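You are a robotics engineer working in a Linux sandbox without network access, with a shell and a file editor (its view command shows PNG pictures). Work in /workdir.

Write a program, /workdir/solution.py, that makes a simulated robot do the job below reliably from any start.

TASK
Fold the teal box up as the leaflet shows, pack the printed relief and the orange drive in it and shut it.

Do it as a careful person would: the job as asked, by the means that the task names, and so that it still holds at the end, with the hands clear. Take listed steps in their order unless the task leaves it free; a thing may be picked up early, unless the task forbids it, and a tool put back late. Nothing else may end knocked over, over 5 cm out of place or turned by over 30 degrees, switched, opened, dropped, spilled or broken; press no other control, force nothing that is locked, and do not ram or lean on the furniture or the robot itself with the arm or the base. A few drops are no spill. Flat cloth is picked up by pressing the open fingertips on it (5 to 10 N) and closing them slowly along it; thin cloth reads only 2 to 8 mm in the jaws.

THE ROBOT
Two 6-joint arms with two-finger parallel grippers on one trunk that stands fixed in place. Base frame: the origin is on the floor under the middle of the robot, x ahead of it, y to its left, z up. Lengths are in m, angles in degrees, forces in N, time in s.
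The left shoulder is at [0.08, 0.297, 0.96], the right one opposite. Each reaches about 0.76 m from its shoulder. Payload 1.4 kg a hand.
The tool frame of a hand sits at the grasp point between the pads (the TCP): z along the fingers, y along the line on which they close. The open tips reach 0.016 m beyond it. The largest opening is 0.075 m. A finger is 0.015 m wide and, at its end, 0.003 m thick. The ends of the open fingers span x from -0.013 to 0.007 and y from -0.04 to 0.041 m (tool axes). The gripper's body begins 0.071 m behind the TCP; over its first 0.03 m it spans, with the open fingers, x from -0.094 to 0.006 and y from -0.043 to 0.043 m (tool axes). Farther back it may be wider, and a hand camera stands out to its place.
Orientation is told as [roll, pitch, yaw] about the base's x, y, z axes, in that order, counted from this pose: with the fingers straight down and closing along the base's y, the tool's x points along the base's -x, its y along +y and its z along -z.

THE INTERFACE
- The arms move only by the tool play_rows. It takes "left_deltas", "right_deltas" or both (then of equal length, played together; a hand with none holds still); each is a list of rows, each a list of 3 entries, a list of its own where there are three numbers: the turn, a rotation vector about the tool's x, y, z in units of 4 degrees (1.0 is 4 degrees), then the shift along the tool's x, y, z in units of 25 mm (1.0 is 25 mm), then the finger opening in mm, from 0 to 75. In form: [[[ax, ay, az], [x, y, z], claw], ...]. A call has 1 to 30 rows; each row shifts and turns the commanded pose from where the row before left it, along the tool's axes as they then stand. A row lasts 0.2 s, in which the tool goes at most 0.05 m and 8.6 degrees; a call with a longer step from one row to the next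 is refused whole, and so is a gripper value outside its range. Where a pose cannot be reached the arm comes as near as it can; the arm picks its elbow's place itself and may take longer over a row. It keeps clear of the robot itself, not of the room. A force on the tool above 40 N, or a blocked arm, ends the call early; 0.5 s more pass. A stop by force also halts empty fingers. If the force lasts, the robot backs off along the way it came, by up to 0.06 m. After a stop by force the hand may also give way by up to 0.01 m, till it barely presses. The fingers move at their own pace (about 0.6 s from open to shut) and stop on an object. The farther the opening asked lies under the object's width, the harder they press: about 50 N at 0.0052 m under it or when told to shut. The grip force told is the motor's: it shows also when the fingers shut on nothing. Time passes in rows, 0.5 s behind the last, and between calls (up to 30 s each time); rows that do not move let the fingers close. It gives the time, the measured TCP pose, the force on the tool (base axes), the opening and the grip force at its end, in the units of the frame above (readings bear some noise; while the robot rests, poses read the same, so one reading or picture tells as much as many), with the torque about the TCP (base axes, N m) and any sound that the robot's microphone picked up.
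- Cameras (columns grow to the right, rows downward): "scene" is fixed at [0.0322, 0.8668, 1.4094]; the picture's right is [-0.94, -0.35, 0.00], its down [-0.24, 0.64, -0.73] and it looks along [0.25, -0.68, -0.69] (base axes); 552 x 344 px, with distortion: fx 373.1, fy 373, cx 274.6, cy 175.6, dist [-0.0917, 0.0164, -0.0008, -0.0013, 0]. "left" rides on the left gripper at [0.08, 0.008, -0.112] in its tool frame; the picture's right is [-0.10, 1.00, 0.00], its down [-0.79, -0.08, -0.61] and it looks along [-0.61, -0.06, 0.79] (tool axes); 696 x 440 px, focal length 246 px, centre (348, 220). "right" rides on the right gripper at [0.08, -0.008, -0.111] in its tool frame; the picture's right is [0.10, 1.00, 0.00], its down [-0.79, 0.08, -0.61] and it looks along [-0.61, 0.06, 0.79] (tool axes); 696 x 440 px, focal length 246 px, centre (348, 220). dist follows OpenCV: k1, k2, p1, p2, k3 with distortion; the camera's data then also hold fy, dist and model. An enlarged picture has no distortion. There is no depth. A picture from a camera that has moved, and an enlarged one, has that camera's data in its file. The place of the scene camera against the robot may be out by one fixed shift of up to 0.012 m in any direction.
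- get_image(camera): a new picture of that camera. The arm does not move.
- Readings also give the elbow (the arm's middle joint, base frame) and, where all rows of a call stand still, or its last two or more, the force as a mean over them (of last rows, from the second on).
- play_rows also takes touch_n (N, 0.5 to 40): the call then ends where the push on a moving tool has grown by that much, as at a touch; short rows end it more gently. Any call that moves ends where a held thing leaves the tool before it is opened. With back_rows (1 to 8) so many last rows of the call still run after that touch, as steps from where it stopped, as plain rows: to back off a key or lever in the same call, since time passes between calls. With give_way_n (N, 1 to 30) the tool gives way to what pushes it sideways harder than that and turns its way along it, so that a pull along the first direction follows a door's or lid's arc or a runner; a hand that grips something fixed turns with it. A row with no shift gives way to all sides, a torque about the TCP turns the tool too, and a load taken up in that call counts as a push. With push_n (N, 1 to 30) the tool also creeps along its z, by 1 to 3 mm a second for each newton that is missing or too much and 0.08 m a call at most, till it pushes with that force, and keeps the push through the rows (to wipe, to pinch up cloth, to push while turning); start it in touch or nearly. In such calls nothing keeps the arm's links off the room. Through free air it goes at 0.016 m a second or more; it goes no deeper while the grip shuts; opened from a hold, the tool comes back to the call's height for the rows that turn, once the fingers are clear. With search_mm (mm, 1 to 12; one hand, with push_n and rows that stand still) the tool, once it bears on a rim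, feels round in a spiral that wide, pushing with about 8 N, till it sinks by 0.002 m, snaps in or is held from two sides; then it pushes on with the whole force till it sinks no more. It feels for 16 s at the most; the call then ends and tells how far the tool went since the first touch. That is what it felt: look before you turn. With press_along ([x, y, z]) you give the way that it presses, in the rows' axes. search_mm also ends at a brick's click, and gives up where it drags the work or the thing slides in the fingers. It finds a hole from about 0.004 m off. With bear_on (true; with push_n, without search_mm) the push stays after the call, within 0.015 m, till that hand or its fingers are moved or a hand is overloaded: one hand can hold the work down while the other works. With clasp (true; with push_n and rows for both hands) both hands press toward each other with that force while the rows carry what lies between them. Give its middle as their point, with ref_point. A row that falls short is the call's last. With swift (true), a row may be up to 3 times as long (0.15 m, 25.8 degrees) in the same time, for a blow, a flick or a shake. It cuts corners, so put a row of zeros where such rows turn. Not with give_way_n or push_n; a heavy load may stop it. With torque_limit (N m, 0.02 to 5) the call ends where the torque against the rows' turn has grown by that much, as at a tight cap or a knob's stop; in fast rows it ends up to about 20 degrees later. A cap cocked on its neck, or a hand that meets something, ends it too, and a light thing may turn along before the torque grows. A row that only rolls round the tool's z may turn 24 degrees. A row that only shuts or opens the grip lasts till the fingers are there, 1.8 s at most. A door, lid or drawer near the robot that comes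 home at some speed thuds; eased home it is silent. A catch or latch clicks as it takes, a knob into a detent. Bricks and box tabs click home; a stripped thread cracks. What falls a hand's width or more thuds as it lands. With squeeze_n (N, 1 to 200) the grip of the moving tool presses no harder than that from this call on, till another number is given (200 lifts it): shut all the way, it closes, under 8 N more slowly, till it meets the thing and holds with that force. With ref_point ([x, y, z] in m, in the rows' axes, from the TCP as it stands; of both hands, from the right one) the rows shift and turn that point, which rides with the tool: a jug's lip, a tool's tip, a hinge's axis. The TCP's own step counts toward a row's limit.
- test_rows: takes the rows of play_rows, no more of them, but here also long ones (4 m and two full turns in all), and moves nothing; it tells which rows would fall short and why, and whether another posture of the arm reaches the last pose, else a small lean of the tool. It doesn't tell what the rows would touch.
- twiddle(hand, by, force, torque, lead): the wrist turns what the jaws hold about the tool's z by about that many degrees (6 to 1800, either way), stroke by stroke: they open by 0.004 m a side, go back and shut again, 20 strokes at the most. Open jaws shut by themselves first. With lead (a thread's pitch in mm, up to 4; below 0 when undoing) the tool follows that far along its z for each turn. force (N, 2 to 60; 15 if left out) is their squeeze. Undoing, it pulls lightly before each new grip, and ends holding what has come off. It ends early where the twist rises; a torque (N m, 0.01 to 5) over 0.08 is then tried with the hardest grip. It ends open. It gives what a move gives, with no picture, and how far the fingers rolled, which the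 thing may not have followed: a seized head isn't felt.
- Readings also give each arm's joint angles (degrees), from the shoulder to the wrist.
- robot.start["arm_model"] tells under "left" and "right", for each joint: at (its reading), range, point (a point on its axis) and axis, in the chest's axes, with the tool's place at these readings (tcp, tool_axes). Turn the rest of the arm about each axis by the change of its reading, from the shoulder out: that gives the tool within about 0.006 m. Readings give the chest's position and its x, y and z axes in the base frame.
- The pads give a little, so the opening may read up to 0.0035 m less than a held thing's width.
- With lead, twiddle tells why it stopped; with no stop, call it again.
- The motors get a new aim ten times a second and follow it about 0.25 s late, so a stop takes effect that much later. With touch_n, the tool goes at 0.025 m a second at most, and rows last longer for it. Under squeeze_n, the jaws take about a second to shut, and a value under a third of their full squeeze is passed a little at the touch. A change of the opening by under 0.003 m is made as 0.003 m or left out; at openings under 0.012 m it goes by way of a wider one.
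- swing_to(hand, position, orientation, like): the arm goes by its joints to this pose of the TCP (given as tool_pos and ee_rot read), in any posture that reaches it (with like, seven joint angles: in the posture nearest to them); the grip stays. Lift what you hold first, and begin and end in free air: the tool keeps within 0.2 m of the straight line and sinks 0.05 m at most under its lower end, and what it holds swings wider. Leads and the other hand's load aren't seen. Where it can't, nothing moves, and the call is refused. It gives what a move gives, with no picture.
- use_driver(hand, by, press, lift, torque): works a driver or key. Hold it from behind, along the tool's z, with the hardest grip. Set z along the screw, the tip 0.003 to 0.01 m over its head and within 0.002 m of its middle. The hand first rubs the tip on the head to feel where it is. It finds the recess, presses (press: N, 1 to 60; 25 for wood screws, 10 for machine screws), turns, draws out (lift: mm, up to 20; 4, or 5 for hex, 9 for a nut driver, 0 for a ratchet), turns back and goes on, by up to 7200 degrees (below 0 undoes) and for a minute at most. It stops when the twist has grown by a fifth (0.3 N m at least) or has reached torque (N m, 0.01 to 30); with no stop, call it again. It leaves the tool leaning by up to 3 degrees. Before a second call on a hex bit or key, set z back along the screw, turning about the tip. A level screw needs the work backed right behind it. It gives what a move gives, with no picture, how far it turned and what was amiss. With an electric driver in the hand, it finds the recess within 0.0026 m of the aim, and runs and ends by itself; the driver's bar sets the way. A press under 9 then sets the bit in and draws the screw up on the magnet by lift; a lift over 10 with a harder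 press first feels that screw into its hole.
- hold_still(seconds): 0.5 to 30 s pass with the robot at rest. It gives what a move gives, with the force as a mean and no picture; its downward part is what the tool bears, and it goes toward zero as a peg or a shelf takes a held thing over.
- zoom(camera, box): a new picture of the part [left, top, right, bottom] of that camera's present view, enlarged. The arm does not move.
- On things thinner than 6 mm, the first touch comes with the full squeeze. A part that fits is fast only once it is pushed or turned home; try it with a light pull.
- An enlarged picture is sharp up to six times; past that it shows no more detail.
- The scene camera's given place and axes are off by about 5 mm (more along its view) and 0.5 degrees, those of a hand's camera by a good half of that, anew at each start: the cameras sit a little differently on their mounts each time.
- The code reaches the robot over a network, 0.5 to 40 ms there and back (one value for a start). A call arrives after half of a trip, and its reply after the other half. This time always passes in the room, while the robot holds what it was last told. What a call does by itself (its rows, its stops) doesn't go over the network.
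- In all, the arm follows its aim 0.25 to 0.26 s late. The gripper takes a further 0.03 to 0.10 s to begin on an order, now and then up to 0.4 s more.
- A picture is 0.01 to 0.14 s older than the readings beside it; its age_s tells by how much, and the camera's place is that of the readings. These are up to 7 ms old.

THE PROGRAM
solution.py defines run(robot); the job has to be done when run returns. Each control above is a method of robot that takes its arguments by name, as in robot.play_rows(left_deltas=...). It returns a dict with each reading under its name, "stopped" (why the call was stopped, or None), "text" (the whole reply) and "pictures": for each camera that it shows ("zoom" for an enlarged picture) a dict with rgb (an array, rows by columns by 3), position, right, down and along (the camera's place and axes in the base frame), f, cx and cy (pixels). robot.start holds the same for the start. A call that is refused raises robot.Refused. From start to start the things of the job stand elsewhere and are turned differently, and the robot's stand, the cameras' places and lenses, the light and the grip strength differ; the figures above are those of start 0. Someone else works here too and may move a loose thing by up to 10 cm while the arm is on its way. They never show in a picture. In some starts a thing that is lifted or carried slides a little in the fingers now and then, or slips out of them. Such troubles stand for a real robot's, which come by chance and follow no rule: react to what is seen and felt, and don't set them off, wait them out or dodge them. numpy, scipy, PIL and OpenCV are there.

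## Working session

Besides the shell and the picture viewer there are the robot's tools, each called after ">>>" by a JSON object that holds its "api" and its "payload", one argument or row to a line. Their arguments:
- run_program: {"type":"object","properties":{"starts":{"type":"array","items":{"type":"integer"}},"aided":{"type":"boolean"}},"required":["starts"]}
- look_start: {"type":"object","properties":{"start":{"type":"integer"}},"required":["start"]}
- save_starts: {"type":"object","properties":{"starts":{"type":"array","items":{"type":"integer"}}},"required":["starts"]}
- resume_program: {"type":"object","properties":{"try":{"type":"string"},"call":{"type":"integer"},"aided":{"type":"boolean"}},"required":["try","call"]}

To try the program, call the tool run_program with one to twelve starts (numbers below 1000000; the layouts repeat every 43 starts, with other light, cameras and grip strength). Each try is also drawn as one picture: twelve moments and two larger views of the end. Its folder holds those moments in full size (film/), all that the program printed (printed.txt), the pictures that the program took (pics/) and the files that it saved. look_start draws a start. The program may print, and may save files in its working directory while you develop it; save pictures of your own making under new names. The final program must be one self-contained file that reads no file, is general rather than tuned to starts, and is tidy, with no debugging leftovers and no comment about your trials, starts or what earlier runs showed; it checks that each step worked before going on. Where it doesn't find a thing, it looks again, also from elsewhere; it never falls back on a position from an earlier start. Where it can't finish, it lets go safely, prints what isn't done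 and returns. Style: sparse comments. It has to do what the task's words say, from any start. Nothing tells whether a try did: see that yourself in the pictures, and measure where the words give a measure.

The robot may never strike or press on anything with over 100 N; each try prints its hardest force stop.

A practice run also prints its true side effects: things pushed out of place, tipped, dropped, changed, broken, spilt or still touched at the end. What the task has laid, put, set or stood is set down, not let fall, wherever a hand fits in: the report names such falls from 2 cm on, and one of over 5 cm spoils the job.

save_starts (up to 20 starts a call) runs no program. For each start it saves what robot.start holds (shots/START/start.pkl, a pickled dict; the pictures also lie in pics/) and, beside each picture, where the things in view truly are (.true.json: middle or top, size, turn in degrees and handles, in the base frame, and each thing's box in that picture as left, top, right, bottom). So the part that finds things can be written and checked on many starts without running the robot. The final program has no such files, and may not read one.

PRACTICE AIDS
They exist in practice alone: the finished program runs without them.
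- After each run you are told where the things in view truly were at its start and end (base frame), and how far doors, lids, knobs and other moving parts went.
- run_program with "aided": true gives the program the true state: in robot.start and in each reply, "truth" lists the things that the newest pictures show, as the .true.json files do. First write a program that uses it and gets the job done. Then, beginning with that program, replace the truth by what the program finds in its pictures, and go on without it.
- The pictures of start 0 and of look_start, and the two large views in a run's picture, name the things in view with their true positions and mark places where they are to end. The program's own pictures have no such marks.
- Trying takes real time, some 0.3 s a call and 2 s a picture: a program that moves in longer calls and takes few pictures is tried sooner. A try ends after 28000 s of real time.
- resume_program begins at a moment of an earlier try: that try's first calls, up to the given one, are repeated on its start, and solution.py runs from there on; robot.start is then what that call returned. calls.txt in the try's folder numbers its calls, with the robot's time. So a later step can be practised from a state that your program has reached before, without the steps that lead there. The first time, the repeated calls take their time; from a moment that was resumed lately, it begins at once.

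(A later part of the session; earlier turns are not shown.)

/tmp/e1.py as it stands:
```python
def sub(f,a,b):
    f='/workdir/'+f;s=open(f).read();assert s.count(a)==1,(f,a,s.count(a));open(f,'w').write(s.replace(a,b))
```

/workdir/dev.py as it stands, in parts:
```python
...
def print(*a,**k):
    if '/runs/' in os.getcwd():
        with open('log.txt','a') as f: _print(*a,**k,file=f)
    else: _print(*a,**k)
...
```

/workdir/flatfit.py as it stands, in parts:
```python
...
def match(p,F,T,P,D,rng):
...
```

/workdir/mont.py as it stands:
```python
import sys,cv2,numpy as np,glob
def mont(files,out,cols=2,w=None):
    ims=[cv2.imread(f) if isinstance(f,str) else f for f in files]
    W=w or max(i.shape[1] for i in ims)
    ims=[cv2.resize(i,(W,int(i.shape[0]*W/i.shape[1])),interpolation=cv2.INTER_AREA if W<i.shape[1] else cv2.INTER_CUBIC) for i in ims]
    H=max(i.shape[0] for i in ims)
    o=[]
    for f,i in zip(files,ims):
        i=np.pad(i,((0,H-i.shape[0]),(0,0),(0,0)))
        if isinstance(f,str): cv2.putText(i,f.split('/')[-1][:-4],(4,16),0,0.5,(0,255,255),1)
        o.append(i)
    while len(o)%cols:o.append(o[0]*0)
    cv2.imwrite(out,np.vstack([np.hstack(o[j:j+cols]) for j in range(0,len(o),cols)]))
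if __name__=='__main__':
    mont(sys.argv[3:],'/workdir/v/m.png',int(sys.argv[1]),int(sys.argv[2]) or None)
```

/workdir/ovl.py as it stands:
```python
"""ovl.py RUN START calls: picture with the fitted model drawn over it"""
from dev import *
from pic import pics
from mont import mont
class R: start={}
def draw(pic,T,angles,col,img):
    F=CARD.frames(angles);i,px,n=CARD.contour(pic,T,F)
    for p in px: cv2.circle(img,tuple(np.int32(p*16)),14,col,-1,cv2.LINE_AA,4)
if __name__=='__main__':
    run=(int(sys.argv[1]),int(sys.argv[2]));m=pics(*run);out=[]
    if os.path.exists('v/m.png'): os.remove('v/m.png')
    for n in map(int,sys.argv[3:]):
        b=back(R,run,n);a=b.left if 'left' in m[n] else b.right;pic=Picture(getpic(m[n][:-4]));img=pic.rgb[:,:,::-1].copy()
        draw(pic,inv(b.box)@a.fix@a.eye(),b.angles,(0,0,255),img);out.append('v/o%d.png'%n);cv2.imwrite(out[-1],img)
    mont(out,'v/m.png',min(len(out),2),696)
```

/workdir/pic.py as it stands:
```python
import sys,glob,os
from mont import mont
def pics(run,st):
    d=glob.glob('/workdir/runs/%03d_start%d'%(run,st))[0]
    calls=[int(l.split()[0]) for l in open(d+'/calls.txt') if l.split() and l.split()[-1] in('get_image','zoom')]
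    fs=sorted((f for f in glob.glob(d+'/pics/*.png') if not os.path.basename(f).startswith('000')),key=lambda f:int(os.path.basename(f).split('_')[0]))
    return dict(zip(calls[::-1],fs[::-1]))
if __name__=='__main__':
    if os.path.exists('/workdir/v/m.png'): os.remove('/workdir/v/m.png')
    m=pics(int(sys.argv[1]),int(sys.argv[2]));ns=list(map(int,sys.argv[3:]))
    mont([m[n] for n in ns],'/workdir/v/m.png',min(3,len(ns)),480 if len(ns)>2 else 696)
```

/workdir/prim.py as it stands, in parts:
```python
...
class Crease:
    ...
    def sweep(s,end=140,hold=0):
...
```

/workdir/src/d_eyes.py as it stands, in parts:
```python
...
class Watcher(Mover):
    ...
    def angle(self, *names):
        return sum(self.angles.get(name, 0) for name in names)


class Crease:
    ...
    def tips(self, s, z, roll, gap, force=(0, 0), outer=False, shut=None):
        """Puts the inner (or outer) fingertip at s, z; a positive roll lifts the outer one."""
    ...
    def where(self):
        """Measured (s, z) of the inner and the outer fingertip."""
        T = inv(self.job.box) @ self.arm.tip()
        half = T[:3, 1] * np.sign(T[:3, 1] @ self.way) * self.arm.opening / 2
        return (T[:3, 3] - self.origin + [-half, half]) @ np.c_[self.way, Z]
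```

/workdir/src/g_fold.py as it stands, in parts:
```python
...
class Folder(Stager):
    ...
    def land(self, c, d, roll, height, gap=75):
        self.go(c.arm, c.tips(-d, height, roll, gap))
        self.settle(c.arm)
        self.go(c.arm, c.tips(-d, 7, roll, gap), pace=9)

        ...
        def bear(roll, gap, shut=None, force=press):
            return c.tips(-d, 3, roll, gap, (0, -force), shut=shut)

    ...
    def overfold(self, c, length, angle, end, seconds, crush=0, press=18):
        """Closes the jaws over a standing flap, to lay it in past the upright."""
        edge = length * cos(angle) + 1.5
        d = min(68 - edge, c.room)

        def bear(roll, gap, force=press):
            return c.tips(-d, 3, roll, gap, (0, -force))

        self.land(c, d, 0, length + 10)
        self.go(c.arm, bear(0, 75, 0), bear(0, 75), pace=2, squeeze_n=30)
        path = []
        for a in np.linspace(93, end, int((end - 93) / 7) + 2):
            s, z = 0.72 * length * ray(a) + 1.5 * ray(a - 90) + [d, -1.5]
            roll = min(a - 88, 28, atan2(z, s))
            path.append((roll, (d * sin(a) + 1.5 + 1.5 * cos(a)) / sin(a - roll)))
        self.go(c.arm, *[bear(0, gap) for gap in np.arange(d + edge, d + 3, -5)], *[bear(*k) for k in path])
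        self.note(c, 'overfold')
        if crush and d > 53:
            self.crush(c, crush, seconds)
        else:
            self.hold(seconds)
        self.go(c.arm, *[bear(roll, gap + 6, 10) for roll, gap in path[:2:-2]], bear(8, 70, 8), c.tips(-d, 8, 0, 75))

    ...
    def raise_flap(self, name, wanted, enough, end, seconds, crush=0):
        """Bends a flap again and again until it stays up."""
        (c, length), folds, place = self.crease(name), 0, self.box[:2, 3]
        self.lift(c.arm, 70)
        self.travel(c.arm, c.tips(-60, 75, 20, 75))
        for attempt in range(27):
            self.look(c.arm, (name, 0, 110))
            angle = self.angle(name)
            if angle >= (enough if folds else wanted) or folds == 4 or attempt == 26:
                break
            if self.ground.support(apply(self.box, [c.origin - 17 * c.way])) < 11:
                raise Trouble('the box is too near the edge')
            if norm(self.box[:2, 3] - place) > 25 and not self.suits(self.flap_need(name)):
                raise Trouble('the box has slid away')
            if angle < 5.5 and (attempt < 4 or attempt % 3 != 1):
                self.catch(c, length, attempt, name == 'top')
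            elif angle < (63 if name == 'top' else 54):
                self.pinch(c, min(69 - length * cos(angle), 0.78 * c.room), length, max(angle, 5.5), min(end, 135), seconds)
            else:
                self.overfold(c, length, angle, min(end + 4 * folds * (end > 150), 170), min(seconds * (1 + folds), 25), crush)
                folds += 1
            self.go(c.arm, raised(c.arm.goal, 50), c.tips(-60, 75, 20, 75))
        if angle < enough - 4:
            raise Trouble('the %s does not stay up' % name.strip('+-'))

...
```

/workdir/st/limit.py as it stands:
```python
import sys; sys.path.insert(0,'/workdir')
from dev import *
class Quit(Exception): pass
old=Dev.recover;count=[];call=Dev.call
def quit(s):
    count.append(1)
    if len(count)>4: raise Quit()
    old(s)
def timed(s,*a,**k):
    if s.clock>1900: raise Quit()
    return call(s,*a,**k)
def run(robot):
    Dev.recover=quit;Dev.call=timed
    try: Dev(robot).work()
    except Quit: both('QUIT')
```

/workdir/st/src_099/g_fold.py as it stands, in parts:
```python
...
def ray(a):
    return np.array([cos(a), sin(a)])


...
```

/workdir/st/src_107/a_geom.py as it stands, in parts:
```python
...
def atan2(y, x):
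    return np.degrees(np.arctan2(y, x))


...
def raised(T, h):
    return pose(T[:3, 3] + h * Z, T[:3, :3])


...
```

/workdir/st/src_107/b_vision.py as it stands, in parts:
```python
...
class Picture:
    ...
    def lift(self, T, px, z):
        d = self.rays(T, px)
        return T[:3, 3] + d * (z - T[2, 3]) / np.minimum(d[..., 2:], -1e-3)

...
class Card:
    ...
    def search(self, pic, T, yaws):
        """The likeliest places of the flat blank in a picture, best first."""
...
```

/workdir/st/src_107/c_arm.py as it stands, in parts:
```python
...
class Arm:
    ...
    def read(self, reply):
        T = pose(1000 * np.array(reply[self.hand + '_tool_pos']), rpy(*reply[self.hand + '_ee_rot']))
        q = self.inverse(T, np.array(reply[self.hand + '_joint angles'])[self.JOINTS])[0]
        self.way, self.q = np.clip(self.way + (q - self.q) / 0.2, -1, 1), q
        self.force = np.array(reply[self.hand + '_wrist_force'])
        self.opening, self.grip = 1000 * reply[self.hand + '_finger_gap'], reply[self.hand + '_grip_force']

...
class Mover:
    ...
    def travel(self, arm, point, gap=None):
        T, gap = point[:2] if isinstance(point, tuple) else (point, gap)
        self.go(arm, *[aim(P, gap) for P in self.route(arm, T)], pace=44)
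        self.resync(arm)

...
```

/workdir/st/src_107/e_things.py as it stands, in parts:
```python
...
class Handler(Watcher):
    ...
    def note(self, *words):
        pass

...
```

```bash
cd /workdir; for d in runs/108_* runs/109_* runs/110_*; do echo $d; cut -c1-140 $d/log.txt; done
```

```text
runs/108_start9
273 >> raise_flap top t=443
277 look l 201 0.82 [361.5 139.5   1.1] [12.5  2.5  1.1] top=2/0
282 sq in [-15.8   3. ] out [48.5  0.7] F [-0.4 -4.7 23.1] gap 64.4 12 fe-=83
283 half in [-19.2   6. ] out [42.7 17.9] F [-0.9 -4.2 24.8] gap 63.0 14 top=10 inn=10
284 roll in [-10.7   7.7] out [36.8 30.9] F [-3.3 -2.8 21.9] gap 52.8 4 top=23 inn=15
288 look l 176 0.83 [361.6 141.8   1.1] [11.6  1.8  1.1] top=5/5
292 sq in [-16.2   2.6] out [47.5  0.2] F [ 0.2 -5.1 23.7] gap 63.7 17 top=5 s+=86
293 half in [-17.8   6.9] out [43.4 19.1] F [-0.3 -5.9 26.8] gap 62.4 8 top=16 inn=9
294 roll in [-10.8   7.8] out [36.4 31.5] F [-2.6 -0.8 24.1] gap 52.8 6 top=28 inn=15 fe+=82
298 look l 179 0.85 [362.4 142.2   1.1] [12.4  2.2  1.1] top=8/8
301 sq in [-17.1   6.5] out [46.6  6.1] F [-1.9 -0.1 24.6] gap 63.7 12 top=9 inn=1
302 roll in [-22.3   3. ] out [29.  28.8] F [-2.8 -0.5 24.9] gap 57.4 1 top=33 inn=16
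307 look l 202 0.82 [362.9 142.7   1. ] [12.9  1.7  1. ] top=14/13
312 sq in [-18.9   6.1] out [45.8  5.4] F [ 0.3 -0.6 22.7] gap 64.7 12 top=13 inn=3
313 roll in [-22.3   3.6] out [28. 30.] F [-0.2 -0.4 22.2] gap 56.8 0 top=42 inn=15
318 look l 179 0.83 [363.4 143.4   1. ] [12.4  2.4  1. ] top=19/18
323 sq in [-21.5   6.3] out [43.8  5.4] F [-1.  -1.2 23.3] gap 65.3 12 top=19 inn=4
324 roll in [-22.8   3.2] out [26.8 28.9] F [-1.4 -2.1 22. ] gap 55.8 0 top=50 inn=14
329 look l 172 0.82 [363.5 143.9   1. ] [12.5  1.9  1. ] top=25/24
334 sq in [-26.4   6.4] out [42.2  4.8] F [-0.4  0.6 23.7] gap 68.6 4 top=24 inn=4
335 roll in [-24.9   3.4] out [22.5 28. ] F [-1.  -1.  21.5] gap 53.5 0 top=63 inn=15
340 look l 233 0.84 [363.  143.8   1.1] [12.   1.8  1.1] top=37/32
344 sq in [-27.6   5.7] out [30.1  4.1] F [-1.1  2.2 23.7] gap 57.8 2 top=43 inn=8
345 roll in [-28.8   4.1] out [10.4 23.8] F [-1.1 -0.5 23.3] gap 43.9 0 top=81 inn=14
350 look l 172 0.80 [363.5 143.    1. ] [12.5  2.   1. ] top=48/43
353 sq in [-24.5   5.5] out [27.3  4. ] F [-0.7  1.4 24.5] gap 51.8 2 top=49 inn=6
354 roll in [-29.6   3.6] out [ 5.1 21.3] F [-0.2 -0.3 23.5] gap 38.9 0 top=87 inn=11
355 over in [-25.7   3.6] out [-11.8  11. ] F [-2.8 -0.3 24.1] gap 15.8 2 fe-=85 top=133 inn=10 fe+=85
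360 look l 163 0.76 [364.1 142.1   1. ] [13.1  2.1  1. ] top=82/75
runs/109_start8
353 >> raise_flap top t=557
357 look l 140 0.61 [386.6 129.8  -8.6] [-7.4 -2.2  0.4] top=1/0
361 sq in [-17.2   2.1] out [45.1 -0.3] F [-0.6 -4.6 22.6] gap 62.4 15 s-=86 fe-=83
362 half in [-15.6   3.5] out [44.2 16. ] F [-0.4 -6.5 22.9] gap 61.1 15 top=10 inn=11
363 roll in [-5.6  4.5] out [36.9 26. ] F [-1.2 -3.8 21.2] gap 47.7 7 s+=86 top=20 inn=14
367 look l 142 0.71 [389.1 133.5  -9.3] [-7.9 -3.5  0.7] top=2/4
373 sq in [-14.    2.9] out [45.4  1. ] F [-0.3 -2.6 22.3] gap 59.5 14 top=4 inn=-1
374 half in [-14.4   2.8] out [43.  14.6] F [ 0.5 -6.2 23.2] gap 58.6 8 top=14 inn=8
375 roll in [-9.5  4.6] out [37.7 27.6] F [-2.8 -5.3 20.5] gap 52.5 7 fe+=78 top=23 inn=14
379 look l 152 0.60 [390.7 132.7  -9.9] [-8.3 -3.3  0.1] top=3/5
383 sq in [-17.5   2.4] out [44.9 -0. ] F [ 0.6 -5.  21.7] gap 62.4 16 top=5 inn=-1
384 half in [-15.8   3.3] out [43.6 14.9] F [-1.3 -5.2 23.5] gap 60.5 14 top=18 inn=10
385 roll in [-10.6   3.8] out [35.7 27.2] F [-1.5 -4.5 23.2] gap 51.8 5 top=31 inn=14
389 look l 144 0.66 [391.8 135.2  -9.9] [-8.2 -2.8  0.1] top=6/9
394 sq in [-18.    3.8] out [48.6  2.6] F [-0.4 -1.9 22.2] gap 66.6 5 fe+=77 top=9 inn=-1
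395 roll in [-22.1   3.8] out [30.7 31.2] F [ 1.  -1.1 23.1] gap 59.5 4 top=36 inn=14
400 look l 152 0.74 [391.8 134.7 -10.2] [-8.2 -3.3 -0.2] top=12/15
405 sq in [-18.6   3. ] out [46.4  2.1] F [-1.5 -0.8 22.4] gap 65.0 11 top=16
406 roll in [-22.    4.3] out [28.3 30.1] F [ 0.1 -1.9 22.1] gap 56.6 2 top=44 inn=12
411 look l 143 0.64 [392.3 135.7  -9.8] [-7.7 -2.3  0.2] top=17/20
414 sq in [-21.2   3.3] out [46.3  2.2] F [-0.5 -0.5 21.3] gap 67.5 8 top=20
415 roll in [-23.5   4.3] out [27.3 30.2] F [ 0.4 -1.5 22.5] gap 57.0 0 top=53 inn=12
420 look l 145 0.73 [392.2 135.3 -10. ] [-7.8 -2.7 -0. ] top=23/26
423 sq in [-22.9   3.4] out [43.7  1.6] F [-0.1 -0.3 22.7] gap 66.6 9 top=26
424 roll in [-25.4   3.8] out [22.9 28.1] F [ 0.1 -2.2 20. ] gap 54.1 0 top=62 inn=11
429 look l 175 0.75 [392.3 135.1 -10. ] [-7.7 -2.9  0. ] top=36/32
434 sq in [-23.9   2.1] out [39.8  0.9] F [ 0.8  0.5 22.2] gap 63.7 6 top=35 inn=2
435 roll in [-30.    3.8] out [10.3 24.1] F [ 1.3  0.5 23.8] gap 45.1 0 top=79 inn=11
436 over in [-28.3   4.2] out [-12.5  12. ] F [ 1.4  1.1 23. ] gap 17.6 2 fe+=83 top=132 inn=6
441 look l 138 0.67 [392.8 134.5 -10.2] [-7.2 -2.5 -0.2] top=77/74
447 overfold in [-31.4   4.3] out [-10.7  15.3] F [ 0.6 -1.1 19.9] gap 23.4 0 
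452 look l 125 0.59 [392.9 134.1 -10.1] [-7.1 -2.9 -0.1] top=80/76
runs/110_start7
136 >> fold_sides t=192
137 >> raise_flap side+ t=192
141 look l 175 0.88 [378.  139.   -1.9] [-18.    1.    0.1] s+=0/0
147 sq in [-20.4   2.1] out [42.1 -0.3] F [ 6.3 -0.7 19.7] gap 62.6 10 
148 roll in [-16.    1.9] out [21.9 17.5] F [ 4.3 -2.  12.1] gap 41.0 0 
152 look l 179 0.89 [376.2 138.3  -1.9] [-17.8   0.3   0.1] s+=0/0
157 sq in [-20.7   2.2] out [42.4 -0.4] F [ 6.4 -1.1 20.3] gap 63.2 16 
158 roll in [-17.1   1.6] out [21.8 17.5] F [ 4.1 -1.7 10.1] gap 42.0 0 
162 look l 172 0.86 [373.9 138.2  -1.9] [-18.1   0.2   0.1] s+=0/0
167 sq in [-20.7   2.2] out [43.7  0.7] F [ 6.4 -0.3 20.1] gap 64.4 16 s+=2
168 roll in [-17.6   1.6] out [22.2 18. ] F [ 3.1 -1.5 12.5] gap 43.1 0 
172 look l 177 0.88 [373.  138.4  -1.9] [-18.    0.4   0.1] s+=0/1
178 sq in [-20.2   2.7] out [43.4 -0.3] F [ 6.4 -0.5 21.1] gap 63.7 8 
179 roll in [-18.5   0.9] out [20.3 16.5] F [ 4.3  0.5 10.8] gap 41.9 0 
183 look l 173 0.86 [368.8 137.9  -1.9] [-18.2  -0.1   0.1] s+=0/0
187 sq in [-28.1  -0.3] out [39.7 -1.3] F [-0.5 -1.9 19.7] gap 67.8 4 
188 roll in [-29.7   3.2] out [20.8 29.5] F [ 1.8  0.  16.6] gap 56.9 0 
193 look l 178 0.88 [369.7 138.3  -1.8] [-18.3   0.3   0.2] s+=0/0
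198 sq in [-20.3   2.3] out [44.  -0.5] F [ 6.3 -1.1 20.5] gap 64.3 11 
199 roll in [-18.5   1.2] out [20.5 17. ] F [ 2.6 -1.  11.8] gap 42.1 0 
203 look l 174 0.87 [368.  139.   -1.8] [-18.    1.    0.2] s+=0/0
208 sq in [-20.7   2.3] out [43.7  0.8] F [ 5.4 -0.2 19. ] gap 64.4 18 
209 roll in [-17.9   1.5] out [20.3 17.2] F [ 3.5 -1.9 11.4] gap 41.3 0 
213 look l 167 0.83 [366.9 138.5  -1.9] [-18.1   0.5   0.1] s+=0/0
217 sq in [-27.5  -0.2] out [38.9 -1.6] F [ 0.   0.  19.9] gap 66.4 5 
218 roll in [-30.    3.3] out [21.2 30.2] F [ 1.2 -0.7 16.6] gap 57.8 0 
223 look l 172 0.85 [367.8 138.2  -1.8] [-18.2   0.2   0.2] s+=0/0
228 sq in [-20.5   2. ] out [43.3 -0. ] F [ 5.8 -0.7 20.6] gap 63.8 17 
229 roll in [-17.4   1.3] out [20.9 17. ] F [ 3.5 -1.7 11.4] gap 41.4 0 
233 look l 161 0.81 [367.1 138.5  -1.7] [-17.9   0.5   0.3] s+=0/0
238 sq in [-20.2   2.2] out [43.9 -0.6] F [ 6.1 -0.3 20. ] gap 64.2 10 
239 roll in [-17.3   1. ] out [22.2 17. ] F [ 3.6 -1.5 11.9] gap 42.6 0 
243 look l 165 0.82 [366.8 138.3  -1.6] [-18.2   0.3   0.4] s+=0/0
247 sq in [-27.5  -0.3] out [41.4 -1.5] F [ 0.3 -0.1 18.9] gap 68.9 5 
248 roll in [-29.7   3.4] out [21.6 30.4] F [ 1.2 -0.3 16.2] gap 58.0 0 
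253 look l 170 0.84 [367.4 138.2  -1.6] [-18.6   0.2   0.4] s+=0/0
259 sq in [-19.8   2. ] out [43.8 -1.2] F [ 7.  -0.3 20.2] gap 63.7 15 
260 roll in [-17.3   1.1] out [21.8 17. ] F [ 3.6 -0.6 13.1] gap 42.2 0 s+=2
264 look l 159 0.81 [367.1 138.1  -1.6] [-17.9   0.1   0.4] s+=0/2
270 sq in [-21.2   2.4] out [42.2  0.3] F [ 6.   0.2 20.6] gap 63.5 16 
271 roll in [-18.6   1.3] out [20.4 17.2] F [ 2.8 -1.4 12.6] gap 42.1 0 s+=6
275 look l 157 0.79 [362.4 138.3  -1.8] [-17.6   0.3   0.2] s+=4/6
279 sq in [-24.3  -0.5] out [43.1 -0.5] F [ 0.2 -0.2 19.9] gap 67.4 11 s+=12
280 roll in [-28.5   2.8] out [24.2 30.7] F [ 3.1 -1.2 15.9] gap 59.6 0 s+=51
285 look l 143 0.72 [361.6 138.7  -1.8] [-17.4   0.7   0.2] s+=22/24
289 sq in [-30.9  -0.3] out [41.6 -0.9] F [ 2.   0.  20.6] gap 72.5 4 s+=26
290 roll in [-31.9   2.5] out [17.9 28.7] F [ 0.1 -0.3 19.1] gap 56.2 0 s+=77
295 look l 138 0.70 [361.1 135.5  -1.8] [-17.9  -2.5   0.2] s+=35/41
300 sq in [-34.    1.3] out [26.7 -0.4] F [ 0.6 -0.1 23.9] gap 60.8 2 s+=56
301 roll in [-36.2   3.2] out [ 0.7 22.4] F [ 1.5  0.3 17. ] gap 41.6 0 s+=106
302 over in [-29.1   4.3] out [-10.7  14.5] F [ 2.7  0.2 14. ] gap 21.0 3 s+=130
307 look l 130 0.74 [358.8 133.7  -1.7] [-18.2  -4.3   0.3] s+=75/77
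313 overfold in [-57.2   2.5] out [-21.2  21.2] F [ 1.4 -0.4 19.9] gap 40.6 2 fe+=-2 s+=135 be+=-2
314 crush in [-54.5   8.6] out [-21.8  15.1] F [ 3.  -0.8 15. ] gap 33.4 3 fe+=-8 s+=140 be+=-9
315 held in [-55.3   8.1] out [-22.5  14.5] F [ 2.5 -1.1 14.8] gap 33.4 3 fe+=-13 s+=143 be+=-14
320 look l 126 0.74 [349.8 137.9  -2.9] [-18.2  -2.1   0.1] s+=83/85
320 >> drag [380. 140.   0.] t=470
334 look l 219 0.74 [382.4 143.2   0.6] [-16.6   1.2   0.6] 
335 >> raise_flap side- t=496
339 look l 136 0.86 [380.1 142.9   0.4] [-18.9   0.9   0.4] s-=0/0
344 sq in [-18.2   3. ] out [34.9 -2. ] F [-3.1 -0.9 24. ] gap 53.4 16 s+=82
345 roll in [-5.   1.5] out [35.  20.7] F [-4.7 -0.4 21.4] gap 44.3 8 s-=32
349 look l 137 0.86 [380.1 143.4   0.4] [-19.9   1.4   0.4] s-=5/12
354 sq in [-19.7   3.4] out [32.7 -2.4] F [-4.6 -0.7 24.5] gap 52.7 8 s-=12
355 roll in [-9.2  1.4] out [32.6 20.6] F [-5.1  0.1 21.3] gap 46.0 8 s-=52
359 look l 137 0.86 [379.6 143.1   0.4] [-19.4   1.1   0.4] s-=13/22
362 sq in [-23.3   0.5] out [40.4 -0.2] F [ 2.4 -0.4 20.6] gap 63.7 8 s-=22
363 roll in [-27.7   4.2] out [19.9 29.4] F [-0.1 -1.2 22.8] gap 53.8 4 s-=62
368 look l 122 0.75 [378.4 142.1   0.1] [-18.6   0.1   0.1] s-=16/31
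372 sq in [-23.6   0.2] out [39.  -0.7] F [ 0.9 -1.3 20.1] gap 62.6 1 s-=31
373 roll in [-28.1   4.5] out [18.1 29.5] F [-0.8 -0.9 22.2] gap 52.6 0 s-=65
378 look l 121 0.76 [376.6 142.5  -0. ] [-19.4   1.5  -0. ] s-=12/35
383 sq in [-22.5  -0.4] out [39.9 -0.9] F [ 0.6 -0.9 20.3] gap 62.4 1 s-=35
384 roll in [-28.7   4.5] out [18.4 29.2] F [-0.2 -0.9 21.3] gap 53.2 0 s-=64
389 look l 126 0.69 [376.  141.4  -0.1] [-18.    0.4   0.9] s-=30/35
392 sq in [-27.6   0.8] out [35.   0.3] F [ 1.6 -1.2 20.5] gap 62.6 4 s-=38
393 roll in [-34.    4.5] out [ 5.9 25.5] F [ 0.   0.  22.8] gap 45.1 0 s-=89
398 look l 120 0.86 [372.5 141.2  -0.4] [-19.5   0.2   0.6] s-=54/48
404 overfold in [-34.4   1.1] out [-8.3 16. ] F [ 0.2 -1.1 16.6] gap 30.0 0 s-=119
409 look l 125 0.87 [369.6 142.6  -0.6] [-20.4   1.6   0.4] s-=70/70
415 overfold in [-46.3   2.6] out [-12.7  21.4] F [ 0.  -1.  17.8] gap 38.5 2 s-=122
420 look l 125 0.87 [369.5 142.1  -0.7] [-17.5   1.1   0.3] s-=69/72
424 overfold in [-44.    2.7] out [-11.6  21.1] F [-0.8 -1.5 16.9] gap 37.3 0 s-=124
429 look l 129 0.90 [367.8 143.1  -0.9] [-17.2   2.1   0.1] s-=70/74
433 overfold in [-46.5   2.8] out [-13.9  20.9] F [ 1.2 -1.1 17.4] gap 37.3 1 s-=130
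438 look l 127 0.92 [365.4 143.6  -0.9] [-16.6   2.6   0.1] s-=74/77
Trouble the side does not stay up
```

```bash
cd /workdir; cat > cs.py <<'E'
import re,glob,sys
for f in sorted(glob.glob('runs/%s_*/log.txt'%sys.argv[1])):
    name=None;out={};cur=''
    L=open(f).read().split('\n')
    for i,l in enumerate(L):
        m=re.match(r'\d+ >> (\S+) ?(\S*)',l)
        if m: name=m[2] if m[1]=='raise_flap' else None;continue
        if name not in sys.argv[2:]: continue
        m=re.match(r'(\d+) look l .* \S+=(-?\d+)/(-?\d+)',l)
        if m and i+3<len(L) and ' sq ' in L[i+1]:
            m=re.match(r'(\d+) look l \d+ \S+ \[([^\]]*)\] \[[^\]]*\] \S+=(-?\d+)/(-?\d+)',l)
            if int(m[4])>2 or int(m[3])>5: continue
            g=lambda s:[float(x) for x in re.findall(r'-?\d+\.?\d*',s.split(' in ',1)[1])[:9]]
            try: a,b=g(L[i+1]),g(L[i+2]);r=re.search(r'\] \S+=(-?\d+)/(-?\d+)',L[i+3])[2]
            except Exception: continue
            out.setdefault(name,[]).append('%.1f,%.1f g%d F%d>%d:%s'%(a[1],a[3],a[8],a[6],b[6],r))
    for k,v in out.items(): print(f[5:].split('/')[0].replace('start',''),k,' | '.join(v[:7]))
E
python3 cs.py '1[01][670]' side+ wing+; python3 ovl.py 110 7 368 378
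```

```text
106_10 side+ 3.6,2.2 g15 F22>15:3
106_11 side+ 2.7,0.4 g15 F22>11:8
106_11 wing+ 2.8,0.7 g14 F23>11:8
106_14 side+ 2.5,0.5 g16 F22>19:10
106_14 wing+ 3.0,0.9 g15 F23>14:0 | 2.9,0.7 g16 F23>15:1 | 3.4,1.5 g11 F22>12:13
106_18 side+ 2.0,0.2 g10 F21>12:10
106_18 wing+ 2.6,0.2 g11 F21>10:13
106_20 side+ 2.1,-0.2 g11 F22>13:10
106_20 wing+ 2.6,0.8 g11 F21>11:10
106_23 side+ 2.2,0.0 g14 F20>12:7
106_4 side+ 2.3,0.3 g15 F22>12:6
106_4 wing+ 2.6,0.4 g17 F20>8:8
106_7 side+ 3.2,0.8 g15 F18>10:0 | 2.4,-0.3 g17 F19>11:0 | 2.5,0.2 g13 F19>11:0 | 2.6,-1.0 g15 F20>11:0 | 2.2,-0.6 g13 F19>10:0 | 2.1,-1.1 g10 F19>9:6
106_8 side+ 2.2,-0.2 g15 F23>14:9
106_8 wing+ 2.5,0.5 g16 F22>14:13
107_1 side+ 2.4,0.6 g14 F23>16:0 | 2.3,0.2 g14 F23>16:3
107_1 wing+ 2.5,0.7 g15 F22>15:0 | 2.3,0.0 g13 F23>15:0 | 2.4,1.4 g15 F24>15:0 | 1.4,-1.0 g11 F22>16:0 | 2.0,0.0 g13 F23>14:1 | 1.8,-0.6 g14 F23>15:10
107_10 side+ 2.3,0.6 g15 F22>15:5
107_10 wing+ 2.3,0.5 g16 F23>14:0 | 2.5,0.4 g14 F22>14:0 | 2.6,0.9 g17 F22>16:0 | 2.6,0.2 g9 F21>15:7
107_11 side+ 2.5,0.2 g15 F21>13:7
107_11 wing+ 2.2,0.3 g17 F22>14:6
107_12 side+ 3.3,1.8 g12 F22>16:1 | 2.6,0.9 g9 F23>15:11
107_12 wing+ 1.9,-0.2 g15 F22>15:0 | 2.6,0.4 g15 F21>15:0 | 2.5,0.2 g10 F22>14:0 | 2.4,0.0 g7 F22>15:0 | 2.4,0.2 g14 F22>14:2 | 2.7,0.7 g12 F23>13:12
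107_13 side+ 2.7,0.5 g14 F21>11:11
107_13 wing+ 0.2,0.2 g9 F19>13:0 | 2.2,0.1 g13 F21>12:10
107_15 side+ 2.0,0.2 g14 F22>15:8
107_15 wing+ 2.7,0.5 g14 F21>13:0 | 2.2,-0.2 g12 F23>15:0 | 2.0,-0.0 g14 F22>10:10
107_19 side+ 2.6,0.2 g14 F21>12:8
107_20 side+ 2.2,0.1 g16 F23>13:9
107_20 wing+ 2.9,0.6 g16 F21>10:8
107_23 side+ 2.2,0.1 g13 F20>12:8
107_23 wing+ 1.9,-0.3 g13 F19>10:8
107_6 side+ 2.3,-0.1 g13 F20>11:8
107_6 wing+ 2.4,0.2 g15 F21>11:9
107_7 side+ 1.8,-0.4 g11 F19>14:0 | 2.4,-0.1 g17 F19>12:0 | 2.1,0.3 g11 F19>12:0 | 2.2,-1.1 g16 F20>10:2 | 2.5,0.2 g16 F19>10:3
107_9 side+ 2.3,0.5 g11 F23>15:13
110_7 side+ 2.1,-0.3 g10 F19>12:0 | 2.2,-0.4 g16 F20>10:0 | 2.2,0.7 g16 F20>12:1 | 2.7,-0.3 g8 F21>10:0 | -0.3,-1.3 g4 F19>16:0 | 2.3,-0.5 g11 F20>11:0 | 2.3,0.8 g18 F19>11:0
```

View /workdir/v/m.png

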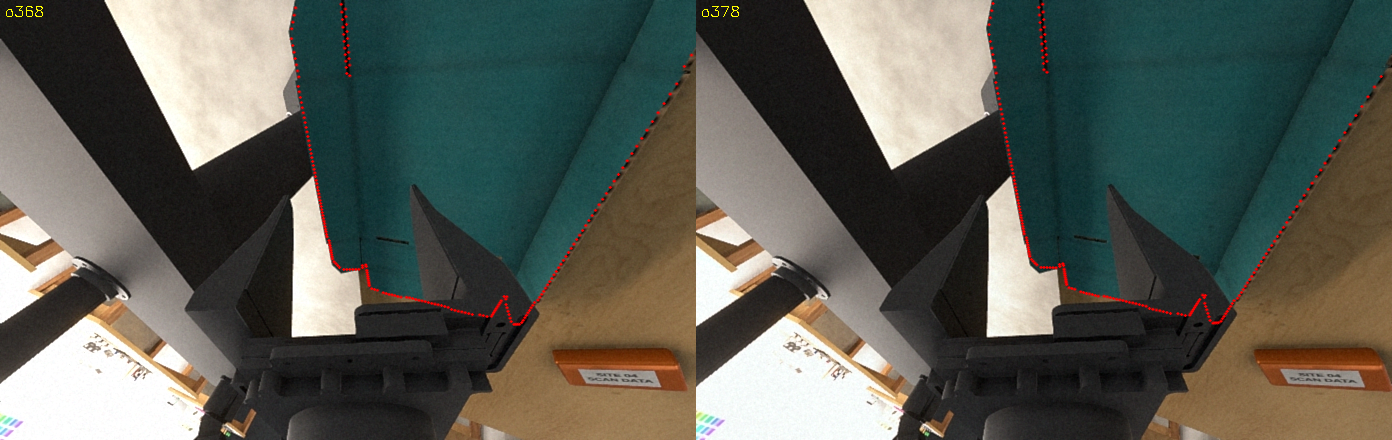

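```bash
cd /workdir; cat > /tmp/e2.py <<'E'
exec(open('/tmp/e1.py').read())
sub('src/g_fold.py',"""        self.lift(c.arm, 70)
        self.travel(c.arm, c.tips(-60, 75, 20, 75))
""","""
        def view(angle):
            # An edge tells little while it moves along the line of sight, or while the flap is seen edge on.
            slanted = name == 'top' or name == 'side+' and angle < 5.5 or name[:4] == 'wing' and angle > 54
            return c.tips(-60, 75, 20, 75) if slanted else c.tips(-35, 75, 0, 75)

        self.lift(c.arm, 70)
        self.travel(c.arm, view(self.angle(name)))
""")
sub('src/g_fold.py',"raised(c.arm.goal, 50), c.tips(-60, 75, 20, 75))","raised(c.arm.goal, 50), view(angle))")
sub('src/g_fold.py',"if angle < 5.5 and (attempt < 4 or attempt % 3 != 1):","if angle < (2.5 if attempt > 3 and attempt % 3 == 1 else 5.5):")
sub('src/g_fold.py',"""        self.land(c, d, 0, length + 10)
        self.go(c.arm, bear(0, 75, 0), bear(0, 75), pace=2, squeeze_n=30)
        path = []
        for a in np.linspace(93, end, int((end - 93) / 7) + 2):
            s, z = 0.72 * length * ray(a) + 1.5 * ray(a - 90) + [d, -1.5]
            roll = min(a - 88, 28, atan2(z, s))
            path.append((roll, (d * sin(a) + 1.5 + 1.5 * cos(a)) / sin(a - roll)))
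        self.go(c.arm, *[bear(0, gap) for gap in np.arange(d + edge, d + 3, -5)], *[bear(*k) for k in path])
        self.note(c, 'overfold')
        if crush and d > 53:
""","""        def sweep():
            for a in np.linspace(93, end, int((end - 93) / 7) + 2):
                s, z = 0.72 * length * ray(a) + 1.5 * ray(a - 90) + [d, -1.5]
                roll = min(a - 88, 28, atan2(z, s))
                yield roll, (d * sin(a) + 1.5 + 1.5 * cos(a)) / sin(a - roll)

        self.land(c, d, 0, length + 10)
        self.go(c.arm, bear(0, 75, 0), bear(0, 75), pace=2, squeeze_n=30)
        self.go(c.arm, *[bear(0, gap) for gap in np.arange(d + edge, d + 3, -5)], *[bear(*k) for k in sweep()])
        self.note(c, 'overfold')
        slip = np.clip(c.where()[0, 0] + d, 0, 9) * (end < 150)
        d -= slip
        path = list(sweep())
        if slip > 3:
            self.go(c.arm, *[bear(*path[-1])] * 3)
            self.note(c, 'more')
        if crush and angle > 68 and d > 46:
""")
E
python3 /tmp/e2.py; cp st/limit.py solution.py
sh mall.sh 21 22 25 26 27 28 29 30 31 16
```

```text
21: drag 1 take 4 pull 0  time 691 pics 38 cpu 13 tuck apart 21 376 r 362 84 853
22: drag 1 take 3 pull 0  time 658 pics 38 cpu 12 tuck apart 21 358 r 362 84 853
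25: drag 1 take 3 pull 0  time 658 pics 38 cpu 11 tuck apart 21 358 r 362 84 853
26: drag 1 take 3 pull 0  time 654 pics 38 cpu 11 tuck apart 21 358 r 362 84 853
27: drag 1 take 2 pull 0  time 635 pics 38 cpu 9 tuck apart 21 340 r 362 84 853
28: drag 1 take 4 pull 0  time 672 pics 38 cpu 12 tuck apart 21 371 r 362 84 853
29: drag 1 take 2 pull 0  time 633 pics 38 cpu 9 tuck apart 21 341 r 362 84 853
30: drag 1 take 2 pull 0  time 634 pics 38 cpu 9 tuck apart 21 339 r 362 84 853
31: drag 1 take 3 pull 0  time 656 pics 38 cpu 12 tuck apart 21 356 r 362 84 853
16: drag 2 take 2 pull 0  time 644 pics 39 cpu 11 tuck apart 21 344 r 355 101 853
```

>>> {"api": "run_program", "payload": {
  "starts": [21,22,25,26,27,28,29,30,31,16,19,12],
  "aided": true
}}

```text
start 21: the program ran to its end; ended at 1834 s after 1049 calls; force stops 1, the hardest at 40 N; side effects: none; picture: runs/111_start21/film.png
truly, at the start (base frame, m): teal box middle [0.471, 0.231, 0.741], turned -19.0 degrees; printed relief middle [0.433, -0.122, 0.752], turned 103.0 degrees; teal box inside top [0.472, 0.233, 0.743], turned -19.0 degrees; orange drive middle [0.342, 0.006, 0.749], turned 94.0 degrees; teal box left side middle [0.374, 0.265, 0.741], turned to 0.0 degrees (shut 90.0, open 0.0); teal box left front ear middle [0.338, 0.16, 0.741], turned to -0.0 degrees (shut 90.0, open 0.0); teal box front wall middle [0.436, 0.129, 0.741], turned to -0.0 degrees (shut 90.0, open 0.0); teal box left back ear middle [0.409, 0.366, 0.741], turned to 0.0 degrees (shut 90.0, open 0.0); teal box wall top middle [0.428, 0.105, 0.741], turned to -0.0 degrees (shut 90.0, open 0.0); teal box inner wall middle [0.42, 0.082, 0.741], turned to 0.0 degrees (shut 90.0, open 0.0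); teal box back wall middle [0.506, 0.333, 0.741], turned to -0.0 degrees (shut 90.0, open 0.0); teal box right side middle [0.569, 0.197, 0.741], turned to 0.0 degrees (shut 90.0, open 0.0); teal box right front ear middle [0.533, 0.093, 0.741], turned to -0.0 degrees (shut 90.0, open 0.0); teal box left lid wing middle [0.452, 0.464, 0.741], turned to 0.0 degrees (shut 90.0, open 0.0); teal box right back ear middle [0.604, 0.299, 0.741], turned to 0.0 degrees (shut 90.0, open 0.0); teal box lid middle [0.54, 0.431, 0.741], turned to 0.0 degrees (shut 90.0, open 0.0)
truly, at the end (base frame, m): teal box middle [0.4, 0.139, 0.741], turned -3.0 degrees; printed relief middle [0.366, 0.15, 0.755], turned 88.0 degrees; teal box inside top [0.4, 0.14, 0.743], turned -3.0 degrees; orange drive middle [0.433, 0.145, 0.752], turned 88.0 degrees; teal box left back ear middle [0.347, 0.225, 0.763], turned to 89.3 degrees (shut 90.0, open 0.0); teal box back wall middle [0.404, 0.226, 0.763], turned to 87.0 degrees (shut 90.0, open 0.0); teal box right back ear middle [0.461, 0.219, 0.763], turned to 89.3 degrees (shut 90.0, open 0.0); teal box left lid wing middle [0.323, 0.146, 0.768], turned to 89.2 degrees (shut 90.0, open 0.0); teal box lid middle [0.4, 0.146, 0.784], turned to 92.9 degrees (shut 90.0, open 0.0); teal box left side middle [0.318, 0.142, 0.763], turned to 89.1 degrees (shut 90.0, open 0.0); teal box right lid wing middle [0.476, 0.139, 0.768], turned to 94.4 degrees (shut 90.0, open 0.0); teal box right side middle [0.482, 0.135, 0.763], turned to 89.1 degrees (shut 90.0, open 0.0); teal box left front ear middle [0.342, 0.058, 0.763], turned to 89.5 degrees (shut 90.0, open 0.0); teal box wall top middle [0.396, 0.055, 0.785], turned to 90.2 degrees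 (shut 90.0, open 0.0); teal box lid flap middle [0.397, 0.063, 0.767], turned to 85.9 degrees (shut 90.0, open 0.0); teal box inner wall middle [0.396, 0.059, 0.763], turned to 89.4 degrees (shut 90.0, open 0.0)
truly, parts that move: teal box left side turns from 90 (shut) to 0 (open) degrees: 0 at the start, 0 to 140.2 on the way, 89.1 at the end; teal box left front ear turns from 90 (shut) to 0 (open) degrees: -0 at the start, -9.5 to 152.2 on the way, 89.5 at the end; teal box front wall turns from 90 (shut) to 0 (open) degrees: -0 at the start, -0.1 to 92 on the way, 89.3 at the end; teal box left back ear turns from 90 (shut) to 0 (open) degrees: 0 at the start, -9.8 to 157.9 on the way, 89.3 at the end; teal box wall top turns from 90 (shut) to 0 (open) degrees: -0 at the start, -0.1 to 138.3 on the way, 90.2 at the end; teal box inner wall turns from 90 (shut) to 0 (open) degrees: 0 at the start, -1.3 to 107.6 on the way, 89.4 at the end; teal box back wall turns from 90 (shut) to 0 (open) degrees: -0 at the start, -0.5 to 90.6 on the way, 87 at the end; teal box right side turns from 90 (shut) to 0 (open) degrees: 0 at the start, 0 to 136.4 on the way, 89.1 at the end
Trouble: a move was cut short: stopped in row 4 (left hand): the force on the tool passed its limit
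Trouble: the wing does not stay up
Trouble: the wing does not stay up
The box is folded, packed and shut.

start 22: the program ran to its end; ended at 1326 s after 903 calls; force stops 2, the hardest at 40 N; side effects: none; picture: runs/111_start22/film.png
truly, at the start (base frame, m): teal box middle [0.404, 0.191, 0.741], turned 1.0 degrees; printed relief middle [0.465, -0.17, 0.752], turned 74.0 degrees; teal box inside top [0.404, 0.193, 0.743], turned 1.0 degrees; orange drive middle [0.562, -0.044, 0.749], turned 153.0 degrees; teal box left side middle [0.301, 0.19, 0.741], turned to 0.0 degrees (shut 90.0, open 0.0); teal box left back ear middle [0.3, 0.297, 0.741], turned to 0.0 degrees (shut 90.0, open 0.0); teal box back wall middle [0.403, 0.299, 0.741], turned to -0.0 degrees (shut 90.0, open 0.0); teal box left front ear middle [0.303, 0.079, 0.741], turned to -0.0 degrees (shut 90.0, open 0.0); teal box front wall middle [0.406, 0.083, 0.741], turned to -0.0 degrees (shut 90.0, open 0.0); teal box wall top middle [0.406, 0.058, 0.741], turned to 0.0 degrees (shut 90.0, open 0.0); teal box right side middle [0.508, 0.192, 0.741], turned to 0.0 degrees (shut 90.0, open 0.0); teal box inner wall middle [0.406, 0.033, 0.741], turned to 0.0 degrees (shut 90.0, open 0.0); teal box left lid wing middle [0.308, 0.404, 0.741], turned to 0.0 degrees (shut 90.0, open 0.0); teal box right back ear middle [0.506, 0.3, 0.741], turned to 0.0 degrees (shut 90.0, open 0.0); teal box lid middle [0.402, 0.402, 0.741], turned to 0.0 degrees (shut 90.0, open 0.0); teal box right front ear middle [0.509, 0.082, 0.741], turned to -0.0 degrees (shut 90.0, open 0.0)
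truly, at the end (base frame, m): teal box middle [0.445, 0.148, 0.742], turned -3.0 degrees; printed relief middle [0.465, -0.17, 0.752], turned 74.0 degrees; teal box inside top [0.445, 0.149, 0.743], turned -3.0 degrees; orange drive middle [0.367, -0.2, 0.749], turned -93.0 degrees; teal box right lid wing middle [0.549, 0.357, 0.742], turned to 0.2 degrees (shut 90.0, open 0.0); teal box lid middle [0.455, 0.359, 0.741], turned to 0.1 degrees (shut 90.0, open 0.0); teal box right back ear middle [0.507, 0.229, 0.763], turned to 86.9 degrees (shut 90.0, open 0.0); teal box lid flap middle [0.46, 0.457, 0.742], turned to 0.3 degrees (shut 90.0, open 0.0); teal box back wall middle [0.45, 0.256, 0.742], turned to -0.1 degrees (shut 90.0, open 0.0); teal box left lid wing middle [0.362, 0.366, 0.742], turned to 0.8 degrees (shut 90.0, open 0.0); teal box left back ear middle [0.392, 0.235, 0.763], turned to 86.7 degrees (shut 90.0, open 0.0); teal box right side middle [0.527, 0.144, 0.763], turned to 88.8 degrees (shut 90.0, open 0.0); teal box left side middle [0.363, 0.152, 0.763], turned to 88.8 degrees (shut 90.0, open 0.0); teal box wall top middle [0.441, 0.064, 0.785], turned to 84.8 degrees (shut 90.0, open 0.0); teal box inner wall middle [0.441, 0.068, 0.764], turned to 94.2 degrees (shut 90.0, open 0.0); leaflet middle [0.809, 0.115, 0.873], turned -84.0 degrees
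truly, parts that move: teal box left side turns from 90 (shut) to 0 (open) degrees: 0 at the start, 0 to 136.3 on the way, 88.8 at the end; teal box left back ear turns from 90 (shut) to 0 (open) degrees: 0 at the start, -4 to 151.6 on the way, 86.7 at the end; teal box back wall turns from 90 (shut) to 0 (open) degrees: -0 at the start, -0.4 to 0.4 on the way, -0.1 at the end; teal box left front ear turns from 90 (shut) to 0 (open) degrees: -0 at the start, -4 to 144.2 on the way, 89.5 at the end; teal box front wall turns from 90 (shut) to 0 (open) degrees: -0 at the start, -0.2 to 92.5 on the way, 89.3 at the end; teal box wall top turns from 90 (shut) to 0 (open) degrees: 0 at the start, -0.1 to 135.6 on the way, 84.8 at the end; teal box right side turns from 90 (shut) to 0 (open) degrees: 0 at the start, 0 to 138.9 on the way, 88.8 at the end; teal box inner wall turns from 90 (shut) to 0 (open) degrees: 0 at the start, -1.2 to 110.9 on the way, 94.2 at the end
Trouble: a move was cut short: stopped in row 7 (left hand): the force on the tool passed its limit
Trouble: a move was cut short: stopped in row 5 (left hand): the force on the tool passed its limit
Trouble: a move was cut short: stopped in row 21 (right hand): the held thing left the tool; the co
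Trouble: the front wall does not stay up
Trouble: the wing does not stay up
QUIT

start 25: the program ran to its end; ended at 1217 s after 798 calls; force stops 1, the hardest at 40 N; side effects: none; picture: runs/111_start25/film.png
truly, at the start (base frame, m): teal box middle [0.472, 0.271, 0.741], turned -1.0 degrees; printed relief middle [0.372, -0.043, 0.752], turned 31.0 degrees; teal box inside top [0.472, 0.272, 0.743], turned -1.0 degrees; orange drive middle [0.472, -0.186, 0.749], turned 22.0 degrees; teal box left lid wing middle [0.381, 0.486, 0.741], turned to 0.0 degrees (shut 90.0, open 0.0); teal box left back ear middle [0.37, 0.379, 0.741], turned to 0.0 degrees (shut 90.0, open 0.0); teal box lid middle [0.475, 0.482, 0.741], turned to 0.0 degrees (shut 90.0, open 0.0); teal box lid flap middle [0.476, 0.58, 0.741], turned to 0.0 degrees (shut 90.0, open 0.0); teal box left side middle [0.369, 0.272, 0.741], turned to 0.0 degrees (shut 90.0, open 0.0); teal box back wall middle [0.473, 0.379, 0.741], turned to -0.0 degrees (shut 90.0, open 0.0); teal box right lid wing middle [0.568, 0.484, 0.741], turned to 0.0 degrees (shut 90.0, open 0.0)
truly, at the end (base frame, m): teal box middle [0.381, -0.153, 0.741], turned 10.0 degrees; printed relief middle [0.409, -0.141, 0.755], turned 100.0 degrees; teal box inside top [0.38, -0.151, 0.743], turned 10.0 degrees; orange drive middle [0.351, -0.189, 0.752], turned 100.0 degrees; teal box lid flap middle [0.328, 0.145, 0.756], turned to 57.2 degrees (shut 90.0, open 0.0); teal box right lid wing middle [0.417, 0.071, 0.758], turned to 96.7 degrees (shut 90.0, open 0.0); teal box lid middle [0.344, 0.055, 0.742], turned to -0.0 degrees (shut 90.0, open 0.0); teal box left lid wing middle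 [0.268, 0.045, 0.758], turned to 90.0 degrees (shut 90.0, open 0.0); teal box left front ear middle [0.342, -0.244, 0.763], turned to 89.5 degrees (shut 90.0, open 0.0); teal box wall top middle [0.395, -0.235, 0.785], turned to 85.0 degrees (shut 90.0, open 0.0); teal box back wall middle [0.362, -0.046, 0.742], turned to 0.0 degrees (shut 90.0, open 0.0); teal box right back ear middle [0.423, -0.06, 0.763], turned to 88.4 degrees (shut 90.0, open 0.0); teal box front wall middle [0.396, -0.238, 0.763], turned to 89.3 degrees (shut 90.0, open 0.0); teal box inner wall middle [0.395, -0.231, 0.764], turned to 94.0 degrees (shut 90.0, open 0.0); teal box left back ear middle [0.31, -0.081, 0.763], turned to 90.4 degrees (shut 90.0, open 0.0); teal box left side middle [0.3, -0.167, 0.763], turned to 90.1 degrees (shut 90.0, open 0.0)
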